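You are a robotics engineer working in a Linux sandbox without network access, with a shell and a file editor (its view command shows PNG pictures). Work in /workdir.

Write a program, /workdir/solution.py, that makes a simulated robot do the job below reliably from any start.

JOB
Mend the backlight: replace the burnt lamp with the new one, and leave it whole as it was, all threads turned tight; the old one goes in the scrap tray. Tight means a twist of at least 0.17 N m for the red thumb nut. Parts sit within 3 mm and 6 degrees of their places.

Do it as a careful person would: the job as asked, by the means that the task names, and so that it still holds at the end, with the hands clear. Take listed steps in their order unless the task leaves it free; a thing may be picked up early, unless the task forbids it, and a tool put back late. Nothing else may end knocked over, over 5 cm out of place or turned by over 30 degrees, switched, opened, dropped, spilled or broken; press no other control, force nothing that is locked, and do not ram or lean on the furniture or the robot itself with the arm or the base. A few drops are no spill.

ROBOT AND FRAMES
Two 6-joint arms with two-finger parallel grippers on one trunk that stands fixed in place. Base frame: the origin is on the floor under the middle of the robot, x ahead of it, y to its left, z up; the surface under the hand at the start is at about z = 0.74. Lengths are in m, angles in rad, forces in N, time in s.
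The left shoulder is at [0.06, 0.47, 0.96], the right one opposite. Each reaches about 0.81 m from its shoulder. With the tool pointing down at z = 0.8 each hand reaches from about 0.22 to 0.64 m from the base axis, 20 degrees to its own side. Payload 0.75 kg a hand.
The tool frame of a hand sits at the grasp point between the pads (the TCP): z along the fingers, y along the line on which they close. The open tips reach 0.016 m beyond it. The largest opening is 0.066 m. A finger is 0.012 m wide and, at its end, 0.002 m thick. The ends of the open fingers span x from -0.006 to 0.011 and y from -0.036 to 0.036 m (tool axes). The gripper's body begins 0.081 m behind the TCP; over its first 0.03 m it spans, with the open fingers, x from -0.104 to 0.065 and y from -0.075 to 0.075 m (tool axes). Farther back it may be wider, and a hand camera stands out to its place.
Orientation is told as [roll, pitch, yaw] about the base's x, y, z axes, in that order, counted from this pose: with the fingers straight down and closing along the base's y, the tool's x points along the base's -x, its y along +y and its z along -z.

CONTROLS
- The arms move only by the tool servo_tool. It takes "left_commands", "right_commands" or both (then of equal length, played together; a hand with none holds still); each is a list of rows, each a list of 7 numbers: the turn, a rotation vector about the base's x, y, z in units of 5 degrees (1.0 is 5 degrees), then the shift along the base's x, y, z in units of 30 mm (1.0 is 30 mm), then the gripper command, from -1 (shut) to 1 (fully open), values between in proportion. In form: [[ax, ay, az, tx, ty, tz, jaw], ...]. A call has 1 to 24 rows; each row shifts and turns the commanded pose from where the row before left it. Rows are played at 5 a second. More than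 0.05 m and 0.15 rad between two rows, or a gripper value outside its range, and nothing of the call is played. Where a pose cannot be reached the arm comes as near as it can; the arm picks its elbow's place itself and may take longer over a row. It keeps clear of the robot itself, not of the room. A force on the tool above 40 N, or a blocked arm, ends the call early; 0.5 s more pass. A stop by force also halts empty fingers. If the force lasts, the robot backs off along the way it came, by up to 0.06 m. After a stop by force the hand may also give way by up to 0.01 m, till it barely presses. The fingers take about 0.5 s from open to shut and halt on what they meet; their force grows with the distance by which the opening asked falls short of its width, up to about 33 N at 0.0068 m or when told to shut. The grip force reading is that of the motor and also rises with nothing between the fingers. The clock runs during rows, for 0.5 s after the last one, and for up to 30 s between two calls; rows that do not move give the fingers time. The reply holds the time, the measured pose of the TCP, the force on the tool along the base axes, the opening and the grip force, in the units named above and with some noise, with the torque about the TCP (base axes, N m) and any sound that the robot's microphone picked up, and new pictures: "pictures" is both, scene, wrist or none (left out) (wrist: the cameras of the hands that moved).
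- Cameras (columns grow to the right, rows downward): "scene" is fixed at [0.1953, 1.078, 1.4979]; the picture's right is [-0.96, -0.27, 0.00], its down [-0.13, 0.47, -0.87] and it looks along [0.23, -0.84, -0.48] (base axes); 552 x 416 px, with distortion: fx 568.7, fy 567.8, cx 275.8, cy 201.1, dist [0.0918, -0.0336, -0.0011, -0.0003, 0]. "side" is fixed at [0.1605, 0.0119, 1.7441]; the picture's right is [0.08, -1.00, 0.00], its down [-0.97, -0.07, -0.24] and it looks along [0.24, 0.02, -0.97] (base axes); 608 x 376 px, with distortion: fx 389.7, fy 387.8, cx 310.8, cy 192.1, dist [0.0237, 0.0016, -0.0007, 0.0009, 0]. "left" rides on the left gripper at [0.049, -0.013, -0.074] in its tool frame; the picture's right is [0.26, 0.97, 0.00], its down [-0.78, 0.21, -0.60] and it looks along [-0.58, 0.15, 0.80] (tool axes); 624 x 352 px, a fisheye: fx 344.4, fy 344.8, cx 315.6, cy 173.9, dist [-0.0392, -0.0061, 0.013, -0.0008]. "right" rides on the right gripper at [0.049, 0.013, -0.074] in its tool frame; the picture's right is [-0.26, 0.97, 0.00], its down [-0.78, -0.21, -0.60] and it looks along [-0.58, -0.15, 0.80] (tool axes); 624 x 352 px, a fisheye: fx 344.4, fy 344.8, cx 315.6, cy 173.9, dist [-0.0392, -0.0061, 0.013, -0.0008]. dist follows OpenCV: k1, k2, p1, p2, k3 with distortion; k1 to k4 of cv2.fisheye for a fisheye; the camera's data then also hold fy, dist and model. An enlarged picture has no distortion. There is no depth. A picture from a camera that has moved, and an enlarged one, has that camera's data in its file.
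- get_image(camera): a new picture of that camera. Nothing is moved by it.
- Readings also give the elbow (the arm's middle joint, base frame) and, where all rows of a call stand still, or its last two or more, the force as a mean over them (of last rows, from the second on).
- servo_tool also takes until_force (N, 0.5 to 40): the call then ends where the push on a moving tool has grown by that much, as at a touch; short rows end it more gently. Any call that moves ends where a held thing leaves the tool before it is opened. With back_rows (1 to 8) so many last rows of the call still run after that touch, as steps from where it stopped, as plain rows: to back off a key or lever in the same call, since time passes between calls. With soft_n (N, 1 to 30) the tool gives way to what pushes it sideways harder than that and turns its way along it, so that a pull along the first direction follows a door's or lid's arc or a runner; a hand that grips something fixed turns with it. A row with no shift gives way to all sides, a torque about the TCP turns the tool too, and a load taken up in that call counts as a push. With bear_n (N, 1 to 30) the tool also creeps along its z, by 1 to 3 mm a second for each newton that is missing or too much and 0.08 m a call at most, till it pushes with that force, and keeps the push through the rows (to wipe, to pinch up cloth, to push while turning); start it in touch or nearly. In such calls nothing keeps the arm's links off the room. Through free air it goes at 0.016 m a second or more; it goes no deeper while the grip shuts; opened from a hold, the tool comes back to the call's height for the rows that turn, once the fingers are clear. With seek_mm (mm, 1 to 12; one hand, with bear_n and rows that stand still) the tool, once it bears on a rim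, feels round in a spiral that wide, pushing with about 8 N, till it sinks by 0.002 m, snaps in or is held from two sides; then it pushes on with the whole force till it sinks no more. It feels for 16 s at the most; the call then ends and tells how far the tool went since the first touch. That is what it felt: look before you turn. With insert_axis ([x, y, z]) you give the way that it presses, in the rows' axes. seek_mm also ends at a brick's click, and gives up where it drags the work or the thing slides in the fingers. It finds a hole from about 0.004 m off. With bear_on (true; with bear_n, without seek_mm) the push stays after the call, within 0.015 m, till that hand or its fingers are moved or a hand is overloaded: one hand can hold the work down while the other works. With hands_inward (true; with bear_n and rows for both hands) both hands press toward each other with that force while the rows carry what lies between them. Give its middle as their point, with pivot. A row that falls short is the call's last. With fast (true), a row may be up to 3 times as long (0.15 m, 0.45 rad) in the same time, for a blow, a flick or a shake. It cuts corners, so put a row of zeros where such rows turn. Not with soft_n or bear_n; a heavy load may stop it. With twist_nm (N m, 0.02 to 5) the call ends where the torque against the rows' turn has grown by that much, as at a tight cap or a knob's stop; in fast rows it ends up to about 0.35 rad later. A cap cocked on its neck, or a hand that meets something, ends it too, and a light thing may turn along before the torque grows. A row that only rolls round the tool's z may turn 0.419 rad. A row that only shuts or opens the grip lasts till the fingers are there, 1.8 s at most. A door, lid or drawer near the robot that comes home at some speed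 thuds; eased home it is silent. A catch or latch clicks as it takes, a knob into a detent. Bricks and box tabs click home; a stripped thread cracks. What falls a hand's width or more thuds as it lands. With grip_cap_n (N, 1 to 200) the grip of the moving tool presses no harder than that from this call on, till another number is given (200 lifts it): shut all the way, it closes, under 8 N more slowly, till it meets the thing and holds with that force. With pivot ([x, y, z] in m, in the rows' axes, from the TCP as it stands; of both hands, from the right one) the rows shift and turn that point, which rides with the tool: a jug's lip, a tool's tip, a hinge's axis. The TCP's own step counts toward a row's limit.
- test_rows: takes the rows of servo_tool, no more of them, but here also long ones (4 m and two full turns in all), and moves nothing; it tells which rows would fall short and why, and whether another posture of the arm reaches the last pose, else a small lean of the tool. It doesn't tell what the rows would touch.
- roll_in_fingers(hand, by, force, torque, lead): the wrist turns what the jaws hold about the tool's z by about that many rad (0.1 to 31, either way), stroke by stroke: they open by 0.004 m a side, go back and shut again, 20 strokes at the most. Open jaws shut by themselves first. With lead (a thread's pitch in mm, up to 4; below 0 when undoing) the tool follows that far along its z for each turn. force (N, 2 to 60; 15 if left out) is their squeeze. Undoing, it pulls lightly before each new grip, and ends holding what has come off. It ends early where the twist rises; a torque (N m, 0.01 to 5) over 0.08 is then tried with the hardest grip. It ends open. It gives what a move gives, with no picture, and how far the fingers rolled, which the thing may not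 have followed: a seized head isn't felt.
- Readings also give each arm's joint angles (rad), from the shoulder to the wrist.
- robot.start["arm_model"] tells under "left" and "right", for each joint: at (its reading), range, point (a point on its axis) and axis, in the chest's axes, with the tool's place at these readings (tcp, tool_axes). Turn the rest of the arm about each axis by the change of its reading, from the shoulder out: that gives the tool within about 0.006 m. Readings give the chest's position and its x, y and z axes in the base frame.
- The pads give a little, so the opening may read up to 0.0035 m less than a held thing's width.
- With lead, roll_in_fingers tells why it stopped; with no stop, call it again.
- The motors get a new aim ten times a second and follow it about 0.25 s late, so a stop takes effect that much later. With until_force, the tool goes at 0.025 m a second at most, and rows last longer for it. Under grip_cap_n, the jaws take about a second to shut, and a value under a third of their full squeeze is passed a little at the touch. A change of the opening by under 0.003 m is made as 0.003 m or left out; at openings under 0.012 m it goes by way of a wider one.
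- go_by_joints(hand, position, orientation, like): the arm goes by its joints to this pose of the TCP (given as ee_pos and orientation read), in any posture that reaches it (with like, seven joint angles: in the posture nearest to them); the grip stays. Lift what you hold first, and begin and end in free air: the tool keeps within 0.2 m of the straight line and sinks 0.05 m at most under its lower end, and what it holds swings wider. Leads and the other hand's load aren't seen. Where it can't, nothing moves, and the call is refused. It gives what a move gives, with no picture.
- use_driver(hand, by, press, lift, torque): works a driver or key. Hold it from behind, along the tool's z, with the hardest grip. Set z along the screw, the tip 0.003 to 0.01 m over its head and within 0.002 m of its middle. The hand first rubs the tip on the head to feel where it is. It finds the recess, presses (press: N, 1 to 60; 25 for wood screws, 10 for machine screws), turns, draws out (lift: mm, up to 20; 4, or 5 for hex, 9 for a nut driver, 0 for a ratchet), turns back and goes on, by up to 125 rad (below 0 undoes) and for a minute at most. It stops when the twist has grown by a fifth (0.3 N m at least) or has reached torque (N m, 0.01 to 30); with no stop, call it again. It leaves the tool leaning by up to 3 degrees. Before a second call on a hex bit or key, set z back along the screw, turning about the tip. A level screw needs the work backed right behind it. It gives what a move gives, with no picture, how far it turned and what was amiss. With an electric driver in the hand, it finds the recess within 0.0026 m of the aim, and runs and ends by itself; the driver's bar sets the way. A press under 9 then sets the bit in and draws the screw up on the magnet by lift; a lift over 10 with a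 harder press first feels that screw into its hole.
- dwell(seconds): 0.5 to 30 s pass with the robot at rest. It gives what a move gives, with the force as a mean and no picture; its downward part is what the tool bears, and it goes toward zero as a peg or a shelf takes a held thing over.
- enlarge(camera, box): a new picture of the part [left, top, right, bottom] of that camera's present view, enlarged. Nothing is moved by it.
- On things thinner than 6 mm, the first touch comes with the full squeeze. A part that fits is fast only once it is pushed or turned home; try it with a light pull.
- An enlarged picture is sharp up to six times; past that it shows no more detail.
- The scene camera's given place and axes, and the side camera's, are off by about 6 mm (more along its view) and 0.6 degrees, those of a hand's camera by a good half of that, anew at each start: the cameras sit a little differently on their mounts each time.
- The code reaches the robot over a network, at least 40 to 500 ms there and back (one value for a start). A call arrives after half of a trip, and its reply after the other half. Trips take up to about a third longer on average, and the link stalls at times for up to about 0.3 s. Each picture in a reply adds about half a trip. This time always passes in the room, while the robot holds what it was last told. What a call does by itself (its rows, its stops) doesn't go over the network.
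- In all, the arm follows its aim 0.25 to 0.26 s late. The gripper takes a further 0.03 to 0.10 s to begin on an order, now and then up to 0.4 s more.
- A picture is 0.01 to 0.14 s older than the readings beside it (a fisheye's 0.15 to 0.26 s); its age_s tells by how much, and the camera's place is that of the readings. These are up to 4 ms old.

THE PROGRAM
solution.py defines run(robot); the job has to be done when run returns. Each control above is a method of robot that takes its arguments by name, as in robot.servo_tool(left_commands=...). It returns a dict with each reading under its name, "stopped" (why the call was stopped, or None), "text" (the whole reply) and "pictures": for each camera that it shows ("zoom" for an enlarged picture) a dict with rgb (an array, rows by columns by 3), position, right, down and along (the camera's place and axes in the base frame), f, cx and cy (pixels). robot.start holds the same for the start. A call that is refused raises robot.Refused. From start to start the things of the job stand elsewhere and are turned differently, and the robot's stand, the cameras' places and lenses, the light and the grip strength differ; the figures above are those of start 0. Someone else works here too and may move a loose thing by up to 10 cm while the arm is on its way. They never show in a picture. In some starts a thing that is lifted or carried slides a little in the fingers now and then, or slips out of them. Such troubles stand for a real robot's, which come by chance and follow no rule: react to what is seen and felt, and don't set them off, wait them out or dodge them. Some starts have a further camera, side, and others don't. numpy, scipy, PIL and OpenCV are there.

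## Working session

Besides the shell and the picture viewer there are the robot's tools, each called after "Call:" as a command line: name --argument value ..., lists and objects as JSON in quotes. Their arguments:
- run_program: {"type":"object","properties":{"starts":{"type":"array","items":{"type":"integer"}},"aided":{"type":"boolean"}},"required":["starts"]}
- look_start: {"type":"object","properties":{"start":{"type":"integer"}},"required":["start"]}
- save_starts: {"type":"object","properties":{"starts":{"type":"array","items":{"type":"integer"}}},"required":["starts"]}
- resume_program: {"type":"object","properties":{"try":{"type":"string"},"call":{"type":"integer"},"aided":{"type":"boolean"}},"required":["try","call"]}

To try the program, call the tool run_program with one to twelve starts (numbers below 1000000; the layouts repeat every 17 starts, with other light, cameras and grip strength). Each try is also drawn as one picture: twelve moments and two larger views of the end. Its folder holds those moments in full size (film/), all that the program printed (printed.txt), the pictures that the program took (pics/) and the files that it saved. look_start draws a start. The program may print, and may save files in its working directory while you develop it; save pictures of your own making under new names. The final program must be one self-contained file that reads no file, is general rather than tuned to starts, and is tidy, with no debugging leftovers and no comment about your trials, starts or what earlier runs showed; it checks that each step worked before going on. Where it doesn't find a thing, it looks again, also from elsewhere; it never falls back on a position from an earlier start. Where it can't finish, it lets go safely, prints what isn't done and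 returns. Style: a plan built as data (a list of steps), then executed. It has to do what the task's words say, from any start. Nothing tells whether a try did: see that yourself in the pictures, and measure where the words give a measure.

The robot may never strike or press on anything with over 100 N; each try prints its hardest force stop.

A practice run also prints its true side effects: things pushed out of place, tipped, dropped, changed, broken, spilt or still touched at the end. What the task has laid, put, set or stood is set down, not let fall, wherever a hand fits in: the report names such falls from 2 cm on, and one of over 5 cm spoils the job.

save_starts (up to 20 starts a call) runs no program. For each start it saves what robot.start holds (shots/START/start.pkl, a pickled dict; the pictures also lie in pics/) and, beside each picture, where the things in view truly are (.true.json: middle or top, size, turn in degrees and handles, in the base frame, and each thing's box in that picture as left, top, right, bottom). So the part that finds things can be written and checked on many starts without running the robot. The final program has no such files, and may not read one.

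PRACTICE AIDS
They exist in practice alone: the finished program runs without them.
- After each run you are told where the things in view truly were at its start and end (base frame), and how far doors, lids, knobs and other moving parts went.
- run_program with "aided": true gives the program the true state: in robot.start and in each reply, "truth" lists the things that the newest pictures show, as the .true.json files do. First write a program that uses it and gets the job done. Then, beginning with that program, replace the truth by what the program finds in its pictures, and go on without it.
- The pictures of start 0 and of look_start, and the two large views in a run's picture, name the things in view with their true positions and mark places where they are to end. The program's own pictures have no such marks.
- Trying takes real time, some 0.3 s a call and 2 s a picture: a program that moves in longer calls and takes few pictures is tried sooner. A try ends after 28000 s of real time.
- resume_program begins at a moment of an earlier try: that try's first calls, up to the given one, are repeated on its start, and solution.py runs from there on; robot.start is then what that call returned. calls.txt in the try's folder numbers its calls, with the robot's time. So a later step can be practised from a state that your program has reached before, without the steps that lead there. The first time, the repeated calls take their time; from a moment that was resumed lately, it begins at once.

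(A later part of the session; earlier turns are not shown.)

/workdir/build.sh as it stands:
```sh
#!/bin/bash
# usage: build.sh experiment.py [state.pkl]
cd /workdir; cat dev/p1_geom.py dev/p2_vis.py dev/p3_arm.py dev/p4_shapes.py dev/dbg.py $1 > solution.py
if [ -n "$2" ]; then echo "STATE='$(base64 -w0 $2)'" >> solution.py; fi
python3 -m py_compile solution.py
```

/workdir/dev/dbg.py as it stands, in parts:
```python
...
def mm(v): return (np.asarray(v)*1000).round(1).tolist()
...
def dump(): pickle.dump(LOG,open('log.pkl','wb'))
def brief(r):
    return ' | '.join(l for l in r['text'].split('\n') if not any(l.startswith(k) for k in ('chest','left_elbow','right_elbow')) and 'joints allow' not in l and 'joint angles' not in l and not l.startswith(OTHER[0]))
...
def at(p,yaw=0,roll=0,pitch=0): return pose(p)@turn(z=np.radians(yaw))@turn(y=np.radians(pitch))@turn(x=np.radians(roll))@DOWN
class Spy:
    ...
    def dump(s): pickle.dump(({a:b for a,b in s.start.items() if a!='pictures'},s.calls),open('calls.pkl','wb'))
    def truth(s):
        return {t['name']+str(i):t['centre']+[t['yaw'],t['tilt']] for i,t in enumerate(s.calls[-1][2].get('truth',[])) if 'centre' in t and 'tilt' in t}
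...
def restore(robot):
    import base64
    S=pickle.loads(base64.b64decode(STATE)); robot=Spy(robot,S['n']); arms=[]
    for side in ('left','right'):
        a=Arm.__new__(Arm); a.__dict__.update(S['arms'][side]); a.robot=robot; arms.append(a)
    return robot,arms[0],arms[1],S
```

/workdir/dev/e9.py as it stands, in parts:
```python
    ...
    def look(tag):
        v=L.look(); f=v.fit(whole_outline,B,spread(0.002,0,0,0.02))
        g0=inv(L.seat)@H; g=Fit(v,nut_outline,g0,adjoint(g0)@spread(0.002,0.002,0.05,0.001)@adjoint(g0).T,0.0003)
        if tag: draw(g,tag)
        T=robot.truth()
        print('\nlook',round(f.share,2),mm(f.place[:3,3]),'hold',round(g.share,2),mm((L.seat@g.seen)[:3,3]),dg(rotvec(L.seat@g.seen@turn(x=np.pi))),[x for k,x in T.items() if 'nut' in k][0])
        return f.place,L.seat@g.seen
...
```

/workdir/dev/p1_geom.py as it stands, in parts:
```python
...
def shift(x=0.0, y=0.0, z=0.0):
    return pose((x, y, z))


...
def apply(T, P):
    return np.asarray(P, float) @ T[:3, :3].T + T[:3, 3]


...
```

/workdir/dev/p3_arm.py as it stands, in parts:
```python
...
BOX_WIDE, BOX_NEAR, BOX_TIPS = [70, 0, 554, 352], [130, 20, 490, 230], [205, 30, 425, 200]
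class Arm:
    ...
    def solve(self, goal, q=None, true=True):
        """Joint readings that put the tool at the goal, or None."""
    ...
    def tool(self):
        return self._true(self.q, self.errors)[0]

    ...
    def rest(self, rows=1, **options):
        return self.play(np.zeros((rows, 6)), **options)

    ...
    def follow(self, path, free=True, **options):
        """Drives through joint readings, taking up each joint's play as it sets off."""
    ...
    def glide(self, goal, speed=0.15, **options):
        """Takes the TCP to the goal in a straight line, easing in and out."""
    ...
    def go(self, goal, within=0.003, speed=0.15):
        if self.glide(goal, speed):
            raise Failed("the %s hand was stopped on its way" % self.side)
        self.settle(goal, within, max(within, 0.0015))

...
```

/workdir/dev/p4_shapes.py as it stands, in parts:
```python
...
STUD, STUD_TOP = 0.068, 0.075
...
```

Call:
resume_program --try "016_start2" --call 89 --aided true

```text
start 2: the program ran to its end; ended at 311 s after 149 calls; force stops 0; side effects: lb nut0 is still touched; picture: runs/017_start2/film.png
truly, at the start (base frame, m): new lamp middle [0.342, -0.13, 0.753], turned -7.0 degrees; white reflector middle [0.475, 0.14, 0.774], turned -90.0 degrees; blue diffuser frame middle [0.475, 0.14, 0.788], turned -90.0 degrees; opal pane middle [0.475, 0.14, 0.796], turned -90.0 degrees; wooden field frame middle [0.475, 0.14, 0.806], turned -90.0 degrees; red thumb nut middle [0.475, 0.208, 0.819], turned -90.0 degrees; red thumb nut middle [0.475, 0.072, 0.819], turned -90.0 degrees; scrap tray top [0.52, -0.095, 0.752], turned 90.0 degrees; backlight base middle [0.475, 0.14, 0.786], turned -90.0 degrees; repair kit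 board middle [0.45, 0.14, 0.748], turned -90.0 degrees; scrap tray middle [0.52, -0.095, 0.76], turned -90.0 degrees; backlight leaflet middle [0.748, 0.089, 0.873], turned -81.0 degrees
truly, at the end (base frame, m): new lamp middle [0.342, -0.13, 0.753], turned -7.0 degrees; white reflector middle [0.474, 0.14, 0.774], turned -89.0 degrees; blue diffuser frame middle [0.474, 0.14, 0.788], turned -89.0 degrees; opal pane middle [0.474, 0.14, 0.796], turned -89.0 degrees; wooden field frame middle [0.474, 0.14, 0.806], turned -89.0 degrees; red thumb nut middle [0.48, 0.208, 0.839], turned -131.0 degrees; red thumb nut middle [0.475, 0.072, 0.819], turned -89.0 degrees; scrap tray top [0.52, -0.095, 0.752], turned 90.0 degrees; backlight base middle [0.474, 0.14, 0.786], turned -89.0 degrees; repair kit board middle [0.45, 0.14, 0.748], turned -90.0 degrees; backlight leaflet middle [0.748, 0.089, 0.873], turned -81.0 degrees; scrap tray middle [0.52, -0.095, 0.76], turned -90.0 degrees; checkered cloth middle [0.779, 0.527, 0.762], its own corners [[0.739, 0.54, 0.741], [0.687, 0.487, 0.772], [0.774, 0.432, 0.741], [0.828, 0.593, 0.746]], 22% lying open
0 [-2.1, -1.2, 1.9] [-1.2, -1.6, -2.6] [-0.2  0.4  8.8]
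1 [0.2, -1.5, 2.7] [1.4, -2.2, -2.0] [-2.8  1.8  7.8]
2 [-0.1, -2.4, -0.5] [1.2, -3.3, -2.8] [-1.   1.4 12.1]
3 [-0.9, -1.4, 1.1] [-0.8, -1.0, -3.3] [-2.5  2.   5.8]
4 [1.8, -1.8, 3.0] [2.4, -2.2, -2.5] [-2.6  2.   4.3]
5 [2.3, -2.4, 2.3] [2.1, -2.6, -2.5] [-1.8  2.   8.8]
6 [-1.5, -0.7, 2.4] [-1.7, -0.6, -5.7] [ 0.8 -0.6  4.4]
[0.476, 0.207, 0.827, -131.0, 3]
7 [-1.7, -0.8, 0.4] [-0.1, -1.3, -3.2] [-4.7  2.2  7.9]
8 [0.2, -1.1, 2.4] [0.7, -1.4, -2.7] [-1.4  0.8 10. ]
9 [-0.0, -0.8, 2.8] [-1.4, -0.1, -5.7] [0.2 0.6 2.4]
[0.476, 0.208, 0.827, -131.0, 3]
10 [0.7, -1.1, 2.7] [0.9, -1.8, -2.4] [-5.2  4.9  4.5]
11 [2.3, -0.1, 3.9] [2.6, -0.3, -2.2] [ 1.1 -0.5  2.6]
12 [-2.2, -0.5, 2.2] [-1.6, -0.4, -5.4] [ 0.9 -1.   3.3]
[0.476, 0.207, 0.827, -131.0, 3]
13 [0.1, -1.7, 3.7] [-1.7, -0.4, -6.4] [-2.3  1.6  1.9]
[0.476, 0.208, 0.826, -130.0, 3]
14 [-0.7, 0.0, 1.0] [-1.5, 0.0, -7.7] [-2.   1.1  4. ]
[0.476, 0.208, 0.825, -131.0, 0]
15 [1.0, -0.0, 2.9] [2.2, -0.7, -2.2] [0.  0.4 6.9]
16 [0.5, -0.6, 2.6] [1.0, -0.8, -2.2] [-3.5  1.7  8.6]
17 [1.0, -0.7, 2.0] [1.2, -1.7, -2.4] [ 0.4  0.5 10.3]
18 [-1.6, 0.8, 1.5] [-0.8, 0.2, -2.5] [ 3.9 -2.5 10.9]
19 [-0.6, 0.8, 2.9] [-0.8, 1.9, -2.4] [0.2 0.9 5.5]
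20 [-0.0, -0.1, 1.3] [2.4, -0.6, -2.1] [ 1.3 -1.  10.2]
21 [0.9, -0.2, 4.0] [1.7, -0.4, -2.2] [-2.9  2.3  5.3]
22 [2.2, -0.8, 2.7] [2.8, -1.4, -2.4] [-2.8  2.6  7.7]
23 [3.1, -1.7, 3.6] [3.9, -2.3, -2.2] [ 0.8 -1.   4.3]
24 [-3.8, 0.9, 2.6] [-3.4, 0.8, -3.8] [0.  0.1 7.2]
25 [0.0, 1.3, 2.4] [0.6, 1.1, -0.4] [-1.9  1.7 12.4]
26 [-0.8, 1.0, 0.2] [1.7, -0.5, -0.3] [-2.9  2.9 12.5]
27 [0.0, 1.3, 0.7] [1.8, 0.5, -0.4] [-0.6 -0.1 12. ]
28 [1.7, 0.7, 2.4] [2.6, 0.1, -0.4] [-3.3  2.5 10.4]
29 [2.4, 0.9, 1.9] [4.5, -0.4, -0.2] [-1.3  0.5  9.6]
30 [-0.8, 2.3, 1.7] [0.3, 1.7, -0.6] [-1.2  0.  11.7]
31 [1.4, 2.6, 1.9] [3.3, 1.6, -0.4] [-8.   4.8 10.2]
32 [0.4, 0.3, 3.2] [1.1, -0.1, -0.2] [-2.5  2.3  9.2]
33 [0.3, 2.2, 2.1] [0.6, 2.4, -0.3] [ 0.8 -1.1  9.7]
34 [1.3, 0.8, 3.0] [1.7, 0.6, -0.6] [ 1.6 -0.4 11.7]
35 [1.8, 2.6, 4.1] [2.8, 1.6, -0.3] [-4.9  3.1  6.9]
```

```bash
cd /workdir && cat > dev/e10.py <<'EOF'
def run(robot):
    robot,L,R,S=restore(robot); B=S['B']; yaw=S['yaw']; H=S['H']; tip=apply(B,[-STUD,0,STUD_TOP])+[-0.0016,-0.0003,-0.002]
    def where(): return (L.tool@H)[:3,3]-tip
    def goal(p):
        G=at(tip+p,yaw); return shift(*(G[:3,3]-(G@H)[:3,3]))@G
    def report():
        L.look(BOX_TIPS); T=robot.truth(); print('   truth',[x for k,x in T.items() if 'nut' in k][0],[x for k,x in T.items() if 'base' in k])
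    for method in 'BA':
      for i in range(6):
        c=0.0013*np.array([np.cos(i*1.05),np.sin(i*1.05),0]); k=robot.n
        L.glide(goal(c+[0,0,0.007]),0.05); L.go(goal(c+[0,0,0.002]),0.001,0.02); print(method,i,'from',mm(where()))
        L.glide(goal(c+[0,0,-0.002]),0.01,free=False); print('   touch',mm(where()),L.force[2])
        if method=='B':
            tr=[]
            for s in range(14):
                if where()[2]<-0.0014: break
                ang=np.sqrt(np.arange(3*s+1,3*s+4)*9.0)
                L.follow([L.solve(goal(c+[0.00013*a*np.cos(a),0.00013*a*np.sin(a),-0.002])) for a in ang],free=False); tr.append(mm(where())+[L.force[2]])
            print('   ',[[float(x) for x in t] for t in tr])
            L.glide(goal(np.r_[where()[:2],-0.005]),0.01,free=False)
        else:
            L.rest(2,bear_n=2,seek_mm=3); print('   ',brief(L.reply)[-330:]); L.aim=L.q+[0,0.02,0,0,0,0]
        print('   end',mm(where()),L.force,'calls',robot.n-k); report()
        L.glide(shift(z=0.010)@L.tool,0.03)
    robot.dump()
EOF
./build.sh dev/e10.py runs/016_start2/state_held.pkl
```

```text
(no output)
```

Call:
resume_program --try "016_start2" --call 89 --aided true

```text
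start 2: the program ran to its end; ended at 397 s after 168 calls; force stops 0; side effects: lb nut0 is still touched; picture: runs/018_start2/film.png
truly, at the start (base frame, m): new lamp middle [0.342, -0.13, 0.753], turned -7.0 degrees; white reflector middle [0.475, 0.14, 0.774], turned -90.0 degrees; blue diffuser frame middle [0.475, 0.14, 0.788], turned -90.0 degrees; opal pane middle [0.475, 0.14, 0.796], turned -90.0 degrees; wooden field frame middle [0.475, 0.14, 0.806], turned -90.0 degrees; red thumb nut middle [0.475, 0.208, 0.819], turned -90.0 degrees; red thumb nut middle [0.475, 0.072, 0.819], turned -90.0 degrees; scrap tray top [0.52, -0.095, 0.752], turned 90.0 degrees; backlight base middle [0.475, 0.14, 0.786], turned -90.0 degrees; repair kit board middle [0.45, 0.14, 0.748], turned -90.0 degrees; scrap tray middle [0.52, -0.095, 0.76], turned -90.0 degrees; backlight leaflet middle [0.748, 0.089, 0.873], turned -81.0 degrees
truly, at the end (base frame, m): new lamp middle [0.342, -0.13, 0.753], turned -7.0 degrees; white reflector middle [0.471, 0.141, 0.774], turned -87.0 degrees; blue diffuser frame middle [0.471, 0.141, 0.788], turned -87.0 degrees; opal pane middle [0.471, 0.141, 0.796], turned -87.0 degrees; wooden field frame middle [0.471, 0.141, 0.806], turned -87.0 degrees; red thumb nut middle [0.481, 0.203, 0.834], turned -131.0 degrees; red thumb nut middle [0.474, 0.074, 0.819], turned -87.0 degrees; scrap tray top [0.52, -0.095, 0.752], turned 90.0 degrees; backlight base middle [0.471, 0.141, 0.786], turned -87.0 degrees; repair kit board middle [0.45, 0.14, 0.748], turned -90.0 degrees; backlight leaflet middle [0.748, 0.089, 0.873], turned -81.0 degrees; scrap tray middle [0.52, -0.095, 0.76], turned -90.0 degrees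; checkered cloth middle [0.779, 0.527, 0.762], its own corners [[0.739, 0.54, 0.741], [0.687, 0.487, 0.772], [0.774, 0.432, 0.741], [0.828, 0.593, 0.746]], 22% lying open
[0.58, 0.34, 4.91] | left_ft_torque: [-0.04, -0.23, 0.0] | left_gripper_width: 0.0228 | left_gripper_force: 33.0 | the left tool went since the first touch: [-0.0055, 0.0005, -0.0055] | stopped in row 2 (left hand): it sank and bears again, or is held from two sides; the commanded pose is now the measured one
   end [-3.2, 0.8, -5.7] [-2.5  1.5  1.6] calls 5
   truth [0.472, 0.208, 0.825, -131.0, 0] [[0.474, 0.14, 0.786, -89.0, 0]]
A 2 from [-1.7, 0.9, 2.7]
   touch [-1.5, 0.5, 0.0] 6.4
     left_mean force: [0.45, -0.05, 4.69] | left_ft_torque: [-0.06, -0.17, -0.06] | left_gripper_width: 0.0228 | left_gripper_force: 32.9 | the left tool went since the first touch: [-0.005, 0.0008, -0.0055] | stopped in row 2 (left hand): it sank and bears again, or is held from two sides; the commanded pose is now the measured one
   end [-6.2, 1.4, -5.7] [-0.9  0.3  0.6] calls 7
   truth [0.47, 0.209, 0.825, -131.0, 0] [[0.472, 0.141, 0.786, -88.0, 0]]
A 3 from [-2.0, 0.2, 2.3]
   touch [-2.0, 0.5, 0.2] 4.6
    left_mean force: [-1.84, 1.08, 4.75] | left_ft_torque: [-0.04, -0.17, -0.01] | left_gripper_width: 0.0228 | left_gripper_force: 32.8 | the left tool went since the first touch: [0.0045, -0.0014, -0.0051] | stopped in row 2 (left hand): it sank and bears again, or is held from two sides; the commanded pose is now the measured one
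   end [2.3, -0.9, -5.1] [-1.5  1.6  1.9] calls 5
   truth [0.478, 0.207, 0.825, -131.0, 0] [[0.471, 0.141, 0.786, -87.0, 0]]
A 4 from [-0.9, -1.5, 2.4]
   touch [-0.6, -1.0, 0.1] 3.7
    ] | left_mean force: [-1.65, 0.76, 4.73] | left_ft_torque: [-0.06, -0.16, -0.01] | left_gripper_width: 0.0228 | left_gripper_force: 32.3 | the left tool went since the first touch: [0.0037, 0.0, -0.0054] | stopped in row 2 (left hand): it sank and bears again, or is held from two sides; the commanded pose is now the measured one
   end [2.9, -1.2, -5.3] [-2.   1.2  2.2] calls 12
   truth [0.479, 0.206, 0.825, -131.0, 1] [[0.471, 0.141, 0.786, -87.0, 0]]
A 5 from [0.9, -0.1, 2.5]
   touch [1.1, -1.3, -0.8] 3.8
    t: 395.1 | left_ee_pos: [0.48, 0.2005, 0.8275] | left_orientation: [-0.031, 0.023, 2.9] | left_ft_force: [7.8, -5.3, 5.5] | left_mean force: [0.09, 0.63, 4.93] | left_ft_torque: [0.15, 0.1, 0.06] | left_gripper_width: 0.0228 | left_gripper_force: 33.1 | the left tool went since the first touch: [0.0065, -0.0041, -0.0048]
   end [7.6, -5.6, -10.1] [ 7.8 -5.3  5.5] calls 8
   truth [0.484, 0.202, 0.821, -131.0, 3] [[0.471, 0.141, 0.786, -87.0, 0]]
```

```bash
cd /workdir && cut -c1-420 runs/018_start2/printed.txt | head -36
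```

```text
B 0 from [2.3, 0.0, 2.4]
   touch [1.3, -1.1, 0.1] 7.7
    [[1.2, -1.1, 0.0, 3.6], [1.4, -1.0, 0.2, -2.7], [0.3, -2.2, 0.0, -2.3], [0.4, -2.7, -0.2, 4.8], [0.8, -2.9, -0.1, 4.8], [1.1, -2.8, -0.1, -2.9], [2.3, -0.3, 0.1, -2.6], [0.6, 0.9, -0.5, -3.0], [-1.4, -0.0, -2.3, -0.3]]
   end [-0.6, -0.1, -4.7] [ 1.  -0.5  3.5] calls 18
   truth [0.475, 0.208, 0.826, -130.0, 1] [[0.475, 0.14, 0.786, -90.0, 0]]
B 1 from [1.5, 0.7, 2.0]
   touch [1.5, 1.1, -0.1] 10.2
    [[0.5, 1.2, 0.2, 2.7], [0.4, 1.2, 0.3, -2.5], [-0.6, 1.3, 0.1, -2.4], [-1.4, 0.0, 0.2, 2.4], [-1.3, 0.1, 0.1, 4.3], [-1.0, 0.1, 0.2, -0.5], [2.4, 0.7, 0.3, -1.1], [0.4, 1.4, 0.2, -3.6], [-0.6, 1.6, 0.3, 3.7], [-0.7, 1.6, 0.3, 4.3], [-0.4, 0.9, 0.1, 3.1], [0.0, 0.5, 0.2, 3.7], [1.0, -0.2, 0.1, -2.5], [2.4, 1.7, 0.2, -1.9]]
   end [3.2, 2.0, -0.7] [ 2.2 -1.6 12. ] calls 19
   truth [0.479, 0.209, 0.83, -130.0, 3] [[0.474, 0.14, 0.786, -89.0, 0]]
B 2 from [0.1, 1.5, 1.6]
   touch [-0.2, -0.2, -0.4] 4.6
    [[-0.2, -0.1, -0.3, 2.5], [-0.3, -0.4, -0.2, -3.8], [-2.7, 0.3, 0.1, -3.4], [-4.0, 0.0, -1.1, 1.6], [-1.6, -0.2, -0.9, 3.0], [-1.4, -0.1, -0.8, -1.6], [-0.9, 0.1, -0.6, -2.1], [-2.0, 0.4, -1.2, -3.5], [-3.1, -0.1, -1.0, 0.9], [-3.1, -0.2, -1.3, 1.3], [-3.2, 0.1, -1.5, 2.4]]
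   end [-2.6, 0.5, -4.3] [0.7 0.7 1.5] calls 16
   truth [0.473, 0.208, 0.826, -131.0, 3] [[0.474, 0.14, 0.786, -89.0, 0]]
B 3 from [-1.2, -0.7, 2.3]
   touch [-0.4, -0.8, 0.0] 4.7
    [[-0.4, -0.9, 0.0, 2.7], [-0.2, -1.3, -0.2, -2.2], [-1.4, -0.8, -0.5, -1.5], [-2.4, -0.8, -1.0, 4.8], [-2.0, -0.7, -1.2, 4.6], [-1.4, -0.4, -1.2, -0.6], [-1.1, -0.4, -0.9, -1.7], [-1.9, -0.2, -1.3, -2.5], [-3.3, 0.2, -1.4, 2.7], [-3.0, 0.2, -3.0, 1.3]]
   end [-2.4, 0.7, -5.7] [-0.4  1.5  4.4] calls 14
   truth [0.473, 0.208, 0.825, -130.0, 0] [[0.474, 0.14, 0.786, -89.0, 0]]
B 4 from [0.3, -1.5, 2.3]
   touch [1.1, -2.1, -0.2] 6.4
    [[0.9, -2.3, -0.1, 2.7], [1.4, -2.8, 0.0, -1.8], [-0.5, -3.3, 0.0, -3.2], [-1.6, -2.9, -0.2, 3.8], [-1.2, -3.1, -0.3, 3.3], [0.0, -3.6, 0.1, -2.1], [0.5, -1.4, -0.1, -3.0], [-0.8, -2.4, -0.1, -2.8], [-1.0, -2.3, -0.3, 4.3], [-1.0, -2.4, -0.2, 3.2], [-1.3, -2.7, -0.2, 1.4], [-0.6, -3.5, -0.1, 2.3], [1.2, -3.2, 0.2, -2.2], [2.0, -2.1, 0.2, -2.8]]
   end [3.0, -2.5, -0.2] [-8.   5.1  7.7] calls 18
   truth [0.479, 0.205, 0.83, -131.0, 1] [[0.474, 0.14, 0.786, -89.0, 0]]
B 5 from [1.1, -1.9, 2.9]
   touch [1.4, -2.8, -0.3] 5.6
    [[1.0, -2.5, -0.2, 4.1], [1.6, -2.7, -0.2, -2.9], [0.5, -3.0, 0.0, -3.0], [-0.1, -2.8, -0.2, 2.5], [-0.1, -2.8, -0.3, 4.0], [0.7, -2.7, -0.0, -2.8], [2.3, -0.6, 0.9, -2.9], [1.0, -2.0, -0.1, -2.4], [-0.4, -2.1, 0.0, 3.1], [-0.1, -3.3, -0.2, 4.7], [-0.0, -3.5, -0.2, 1.9], [0.1, -3.6, -0.2, 4.7], [2.1, -4.5, -0.0, -2.6], [4.1, -1.9, -0.2, -2.5]]
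   end [6.2, -2.9, -2.7] [-0.5  1.1  2.7] calls 18
   truth [0.482, 0.205, 0.827, -131.0, 1] [[0.474, 0.14, 0.786, -89.0, 0]]
A 0 from [1.2, 0.0, 2.1]
   touch [1.7, -0.5, -0.2] 7.5
    | left_mean force: [0.19, -0.08, 4.74] | left_ft_torque: [-0.1, -0.16, -0.04] | left_gripper_width: 0.0228 | left_gripper_force: 32.7 | the left tool went since the first touch: [0.0109, 0.0038, -0.0099] | stopped in row 2 (left hand): it sank and bears again, or is held from two sides; the commanded pose is now the measured one
   end [12.6, 3.4, -9.9] [-1.5  0.8  1.3] calls 4
   truth [0.488, 0.211, 0.82, -131.0, 1] [[0.474, 0.14, 0.786, -89.0, 0]]
A 1 from [0.6, 1.7, 2.6]
```

```bash
cd /workdir && ls runs/013_start2/pics | tr '\n' ' '; cat runs/013_start2/pics/030_zoom.json; grep -c enlarge runs/013_start2/calls.txt; python3 - <<'EOF'
import cv2,glob
f=sorted(glob.glob('/workdir/runs/014_start2/held*.png'))
a=cv2.imread(f[3]); b=cv2.imread(f[0])
import numpy as np
g=lambda x:(255*(x/255.)**0.6).astype(np.uint8)
cv2.imwrite('/workdir/view/m.png',np.hstack([cv2.resize(g(a[0:400,100:500]),None,fx=2,fy=2,interpolation=cv2.INTER_CUBIC),cv2.resize(g(b[0:400,130:530]),None,fx=2,fy=2,interpolation=cv2.INTER_CUBIC)]))
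EOF
```

```text
000_left.json 000_left.png 000_right.json 000_right.png 000_scene.json 000_scene.png 000_side.json 000_side.png 004_zoom.json 004_zoom.png 005_zoom.json 005_zoom.png 010_zoom.json 010_zoom.png 015_zoom.json 015_zoom.png 019_zoom.json 019_zoom.png 030_zoom.json 030_zoom.png 038_zoom.json 038_zoom.png 046_zoom.json 046_zoom.png 054_zoom.json 054_zoom.png 062_zoom.json 062_zoom.png 070_zoom.json 070_zoom.png 078_zoom.json 078_zoom.png 085_zoom.json 085_zoom.png 093_zoom.json 093_zoom.png 100_zoom.json 100_zoom.png 108_zoom.json 108_zoom.png 115_zoom.json 115_zoom.png 122_zoom.json 122_zoom.png 129_zoom.json 129_zoom.png 136_zoom.json 136_zoom.png 143_zoom.json 143_zoom.png 150_zoom.json 150_zoom.png 157_zoom.json 157_zoom.png 164_zoom.json 164_zoom.png 175_zoom.json 175_zoom.png 182_zoom.json 182_zoom.png 190_zoom.json 190_zoom.png {"position": [0.5244, 0.2032, 0.9073], "right": [0.0142, -0.9996, -0.0257], "down": [-0.8183, -0.0263, 0.5743], "along": [-0.5747, 0.0128, -0.8183], "f": 486.3, "cx": 324.2, "cy": 401.1, "age_s": 0.195}27
```

View /workdir/view/m.png

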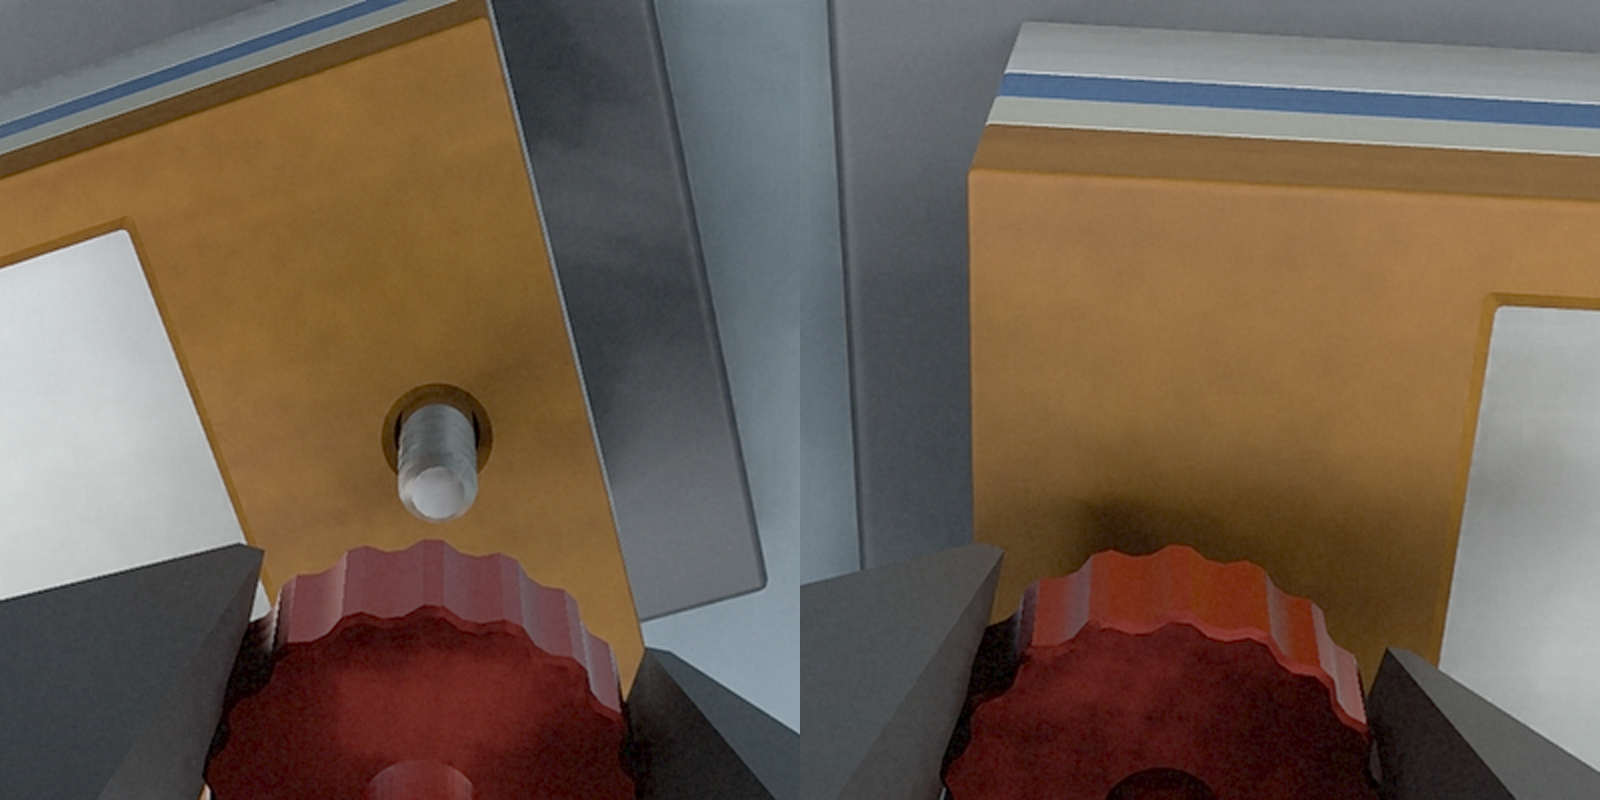

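```bash
cd /workdir; ls; ls dev; cat build.sh; cat dev/p1_geom.py; cat dev/p2_vis.py
```

```text
__pycache__
build.sh
dev
mont.py
pics
runs
shots
solution.py
start0
summ.py
view
a1.py
a2.py
a3.py
a4.py
a5.py
a6.py
a7.py
a8.py
a9.py
base0.py
dbg.py
e1.py
e10.py
e2.py
e3.py
e4.py
e5.py
e6.py
e7.py
e8.py
e9.py
kin0.py
lib.py
p1_geom.py
p2_vis.py
p3_arm.py
p4_shapes.py
vis0.py
#!/bin/bash
# usage: build.sh experiment.py [state.pkl]
cd /workdir; cat dev/p1_geom.py dev/p2_vis.py dev/p3_arm.py dev/p4_shapes.py dev/dbg.py $1 > solution.py
if [ -n "$2" ]; then echo "STATE='$(base64 -w0 $2)'" >> solution.py; fi
python3 -m py_compile solution.py
import cv2
import numpy as np
from scipy.spatial.transform import Rotation


class Failed(Exception):
    """A step could not be done."""


# ---------------------------------------------------------------- poses

def rotmat(v):
    return cv2.Rodrigues(np.asarray(v, float))[0]


def rotvec(R):
    return Rotation.from_matrix(R[:3, :3]).as_rotvec()


def pose(p=(0, 0, 0), R=None):
    T = np.eye(4)
    T[:3, 3] = p
    if R is not None:
        T[:3, :3] = R[:3, :3]
    return T


def shift(x=0.0, y=0.0, z=0.0):
    return pose((x, y, z))


def turn(x=0.0, y=0.0, z=0.0):
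    return pose(R=rotmat((x, y, z)))


def level(p, yaw):
    return pose(p, rotmat((0, 0, yaw)))


def twist(x):
    return pose(x[:3], rotmat(x[3:]))


def untwist(T):
    return np.r_[T[:3, 3], rotvec(T)]


def inv(T):
    return pose(-T[:3, :3].T @ T[:3, 3], T[:3, :3].T)


def apply(T, P):
    return np.asarray(P, float) @ T[:3, :3].T + T[:3, 3]


def adjoint(T):
    """Maps a small motion given in the frame T into the frame that T is given in."""
    R = T[:3, :3]
    return np.block([[R, np.cross(T[:3, 3], R.T).T], [np.zeros((3, 3)), R]])


def gap(T, goal):
    """Shift and turn, in the outer axes, that take T to the goal."""
    return np.r_[goal[:3, 3] - T[:3, 3], rotvec(goal[:3, :3] @ T[:3, :3].T)]


def yaw_of(T):
    return np.arctan2(T[1, 0] - T[0, 1], T[0, 0] + T[1, 1])


def tilt_of(T):
    return np.arccos(np.clip(T[2, 2], -1, 1))


def wrap(angle, period=2 * np.pi):
    return (angle + period / 2) % period - period / 2


def norm(v):
    return float(np.linalg.norm(v))


def spread(xy, z, tilt, yaw):
    """Covariance of a pose in its own frame."""
    return np.diag(np.square([xy, xy, z, tilt, tilt, yaw]))


DOWN = pose(R=np.diag([-1.0, 1.0, -1.0]))


# ---------------------------------------------------------------- pictures

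CUES = {  # from the logarithms of red, green and blue: greater on the thing than beside it
    "warm": lambda r, g, b: r - b,
    "red": lambda r, g, b: 1.5 * (r - g),
    "light": lambda r, g, b: 1.5 * g,
    "dark": lambda r, g, b: -g,
    "slate": lambda r, g, b: 1.5 * (r - b) - g,
}


def sample(image, uv):
    flat = uv.reshape(len(uv), -1, 2).astype(np.float32)
    out = cv2.remap(image, flat[..., 0], flat[..., 1], cv2.INTER_LINEAR, borderMode=cv2.BORDER_REPLICATE)
    return out.reshape(uv.shape[:-1] + image.shape[2:])


class View:
    """An undistorted picture with its camera."""

    def __init__(self, picture):
        self.rgb = picture["rgb"].astype(np.float32)
        self.f = picture["f"]
        self.centre = np.array([picture["cx"], picture["cy"]])
        axes = np.column_stack([picture[k] for k in ("right", "down", "along")])
        self.camera = pose(picture["position"], Rotation.from_matrix(axes).as_matrix())
        self.doubt = spread(0.008, 0.012, 0.012, 0.012)
        self.free = np.ones(self.rgb.shape[:2], np.uint8)
        self.logs = np.log(cv2.GaussianBlur(self.rgb, (0, 0), 0.8) + 12)

    def project(self, P):
        return P[..., :2] / np.maximum(P[..., 2:], 1e-4) * self.f + self.centre

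    def cue(self, name):
        return CUES[name](*cv2.split(self.logs))

    def sees(self, uv):
        inside = (uv > 4).all(-1) & (uv < np.array(self.free.shape[::-1]) - 5).all(-1)
        inside[inside] = self.free[uv[inside, 1].astype(int), uv[inside, 0].astype(int)] > 0
        return inside

    def fit(self, outline, place, doubt, rough=0.0):
        """Fits a thing near a place in the room; the doubt is that of the place, in the thing's own frame."""
        guess = inv(self.camera) @ place
        fit = Fit(self, outline, guess, self.doubt + adjoint(guess) @ doubt @ adjoint(guess).T, rough)
        fit.place = self.camera @ fit.seen
        return fit

    def mask_out(self, P, margin=4):
        """Leaves the outline of these points (camera frame) out of all fits."""
        hull = cv2.convexHull(np.clip(self.project(P), -2e4, 2e4).astype(np.int32))
        cv2.fillConvexPoly(self.free, hull, 0)
        cv2.polylines(self.free, [hull], True, 0, 2 * margin)


# An outline is a list of (cue, points, tangents, outward normals) in the thing's frame.

def line_edge(cue, a, b, outward, step=0.002):
    a, b = np.array(a, float), np.array(b, float)
    n = max(3, int(norm(b - a) / step))
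    P = a + ((np.arange(n) + 0.5) / n)[:, None] * (b - a)
    return cue, P, np.tile((b - a) / norm(b - a), (n, 1)), np.tile(np.array(outward, float), (n, 1))


def box_edges(cue, half, low, high, eye, hole=False, walls=True):
    """Outline of an upright block, or of a window: the foot of each wall in sight, else its top."""
    edges = []
    for axis in (0, 1):
        for side in (-1, 1):
            mid, along, outward = np.zeros((3, 3))
            mid[axis], along[1 - axis] = side * half[axis], half[1 - axis] - 0.0015
            outward[axis] = -side if hole else side
            in_sight = (eye - mid) @ outward > 0
            mid[2] = low if in_sight else high
            if walls or not in_sight:
                edges.append(line_edge(cue, mid - along, mid + along, outward, 0.0025))
    return edges


def round_edge(cue, centre, radius, low, high, eye, hole=False, n=40):
    """Outline of an upright cylinder, or of a bore."""
    a = (np.arange(n) + 0.5) * 2 * np.pi / n
    radial = np.column_stack([np.cos(a), np.sin(a), np.zeros(n)])
    P = np.r_[centre, 0] + radius * radial
    outward = -radial if hole else radial
    P[:, 2] = np.where(((eye - P) * outward).sum(1) > 0, low, high)
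    return cue, P, np.cross([0, 0, 1], radial), outward


def unhidden(edges, eye, blocks):
    """Drops the points that blocks, given as (low corner, high corner), hide from the eye."""
    kept = []
    for cue, P, tangent, outward in edges:
        seen = np.ones(len(P), bool)
        for Q in (P, P + 0.001 * outward):
            ray = np.where(np.abs(eye - Q) < 1e-9, 1e-9, eye - Q)
            for low, high in blocks:
                a, b = (np.add(low, 3e-4) - Q) / ray, (np.subtract(high, 3e-4) - Q) / ray
                enter, leave = np.minimum(a, b).max(1), np.maximum(a, b).min(1)
                seen &= ~((enter < leave) & (leave > 0) & (enter < 1))
        kept.append((cue, P[seen], tangent[seen], outward[seen]))
    return kept


class Fit:
    """Fits an outline to a picture. `seen` is the thing's pose in the camera's frame."""

    def __init__(self, view, outline, guess, doubt, rough=0.0):
        self.view, self.outline, self.guess, self.doubt = view, outline, guess, doubt
        self.seen, self.left, self.share, self.count = guess, doubt, 0.0, 0
        self.cues = {}
        if not self._lay_out():
            return
        J = self._slopes()
        reach = 3 * np.sqrt(np.einsum("ij,jk,ik->i", J, doubt, J).mean())
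        if reach > 9:
            self._search(min(reach, 90))
        slack = rough * view.f / max(guess[2, 3], 0.05)
        for span in (10, 7, 5, 3, 3):
            if span < reach + 3 and self._lay_out():
                self._solve(*self._find_edges(span + slack), span / 2.5 + 2 * slack)
        if self._lay_out():
            target, weight = self._find_edges(3 + slack)
            miss = ((target - self.uv) * self.normal).sum(1)
            self.hits = (np.abs(miss) < 1.2 + slack) & (weight > 0.3)
            self.share, self.count = self.hits.mean(), int(self.hits.sum())

    def good(self, share=0.55, count=25):
        return self.share >= share and self.count >= count

    def _lay_out(self):
        """Projects the outline; keeps the points that the picture shows."""
        view, T = self.view, self.seen
        edges = self.outline(inv(T)[:3, 3])
        names = np.concatenate([[e[0]] * len(e[1]) for e in edges])
        P, tangent, outward = (np.vstack([e[i] for e in edges]) for i in (1, 2, 3))
        uv = view.project(apply(T, P))
        along = view.project(apply(T, P + 1e-4 * tangent)) - uv
        normal = along[:, ::-1] * [1, -1] / (np.linalg.norm(along, axis=1, keepdims=True) + 1e-12)
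        normal *= np.sign(((view.project(apply(T, P + 1e-4 * outward)) - uv) * normal).sum(1, keepdims=True))
        keep = view.sees(uv) & (apply(T, P)[:, 2] > 0.015)
        self.names, self.P, self.uv, self.normal = names[keep], P[keep], uv[keep], normal[keep]
        for name in set(self.names) - set(self.cues):
            self.cues[name] = view.cue(name)
        return keep.sum() >= 8

    def _slopes(self):
        """How far each edge point moves along its normal per small motion of the thing."""
        Q = apply(self.seen, self.P)
        g = self.view.f / Q[:, 2:] * np.column_stack([self.normal, -(self.normal * Q[:, :2]).sum(1) / Q[:, 2]])
        return np.hstack([g, np.cross(Q, g)])

    def _search(self, reach):
        """Slides, turns and scales the outline over the blurred picture."""
        steps = np.arange(-reach, reach + 1, 3.0)
        slides = np.stack(np.meshgrid(steps, steps), -1).reshape(-1, 2)
        free = cv2.erode(self.view.free, np.ones((7, 7), np.uint8))[..., None]
        slopes = {name: np.dstack(np.gradient(cv2.GaussianBlur(image, (0, 0), 3))[::-1]) * free
                  for name, image in self.cues.items()}
        pick = np.arange(len(self.P)) % (1 + len(self.P) // 160) == 0
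        middle, best = self.uv.mean(0), (-np.inf,)
        turns = np.linspace(-1, 1, 7) * min(0.14, 3 * np.sqrt(np.trace(self.doubt[3:, 3:]) / 2))
        for angle in turns:
            for scale in (0.94, 1.0, 1.06) if reach > 25 else (1.0,):
                moved = scale * (self.uv - middle) @ rotmat((0, 0, angle))[:2, :2].T + middle
                score = -0.02 * np.square(slides / reach).sum(1) * pick.sum() / 10
                for name, slope in slopes.items():
                    k = pick & (self.names == name)
                    if k.any():
                        fall = -(sample(slope, moved[k] + slides[:, None]) * self.normal[k]).sum(2)
                        score = score + np.clip(fall, -0.03, 0.07).sum(1)
                if score.max() > best[0]:
                    best = score.max(), moved + slides[score.argmax()]
        self._solve(best[1], np.ones(len(self.P)), 30, noise=1.0)

    def _find_edges(self, span):
        steps = np.arange(-span - 1, span + 1.01, 0.5)
        sideways = np.arange(-2, 3)[:, None] * (self.normal[:, ::-1] * [1, -1])[:, None, None]
        grid = self.uv[:, None, None] + steps[:, None, None] * self.normal[:, None, None] + sideways
        profile = np.zeros(grid.shape[:2])
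        for name, image in self.cues.items():
            if (self.names == name).any():
                profile[self.names == name] = sample(image, grid[self.names == name]).mean(2)
        fall, at = profile[:, :-4] - profile[:, 4:], steps[2:-2]
        best = (np.minimum(fall, 0.5) + 0.1 * fall - 0.1 * (at / span) ** 2).argmax(1)
        offset, strength = at[best], fall[np.arange(len(best)), best]
        if span <= 3:
            colour = sample(self.view.rgb, grid).mean(2)
            change = np.square(colour[:, 2:] - colour[:, :-2]).sum(2) * (np.abs(steps[1:-1] - offset[:, None]) < 1.6)
            offset = (change * steps[1:-1]).sum(1) / (change.sum(1) + 1e-9)
        return self.uv + offset[:, None] * self.normal, np.clip(strength / 0.2 - 0.25, 0, 1)

    def _solve(self, target, weight, scale, noise=None):
        prior = np.linalg.inv(self.doubt)
        noise = noise or 1.0 + scale / 2  # px; neighbours share their errors
        for _ in range(5):
            miss = ((target - self.view.project(apply(self.seen, self.P))) * self.normal).sum(1)
            w = weight / (1 + (miss / scale) ** 2) ** 2 / noise ** 2
            J = self._slopes()
            self.left = np.linalg.inv(J.T @ (J * w[:, None]) + prior)
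            step = self.left @ (J.T @ (w * miss) + prior @ untwist(self.guess @ inv(self.seen)))
            self.seen = twist(step) @ self.seen
```

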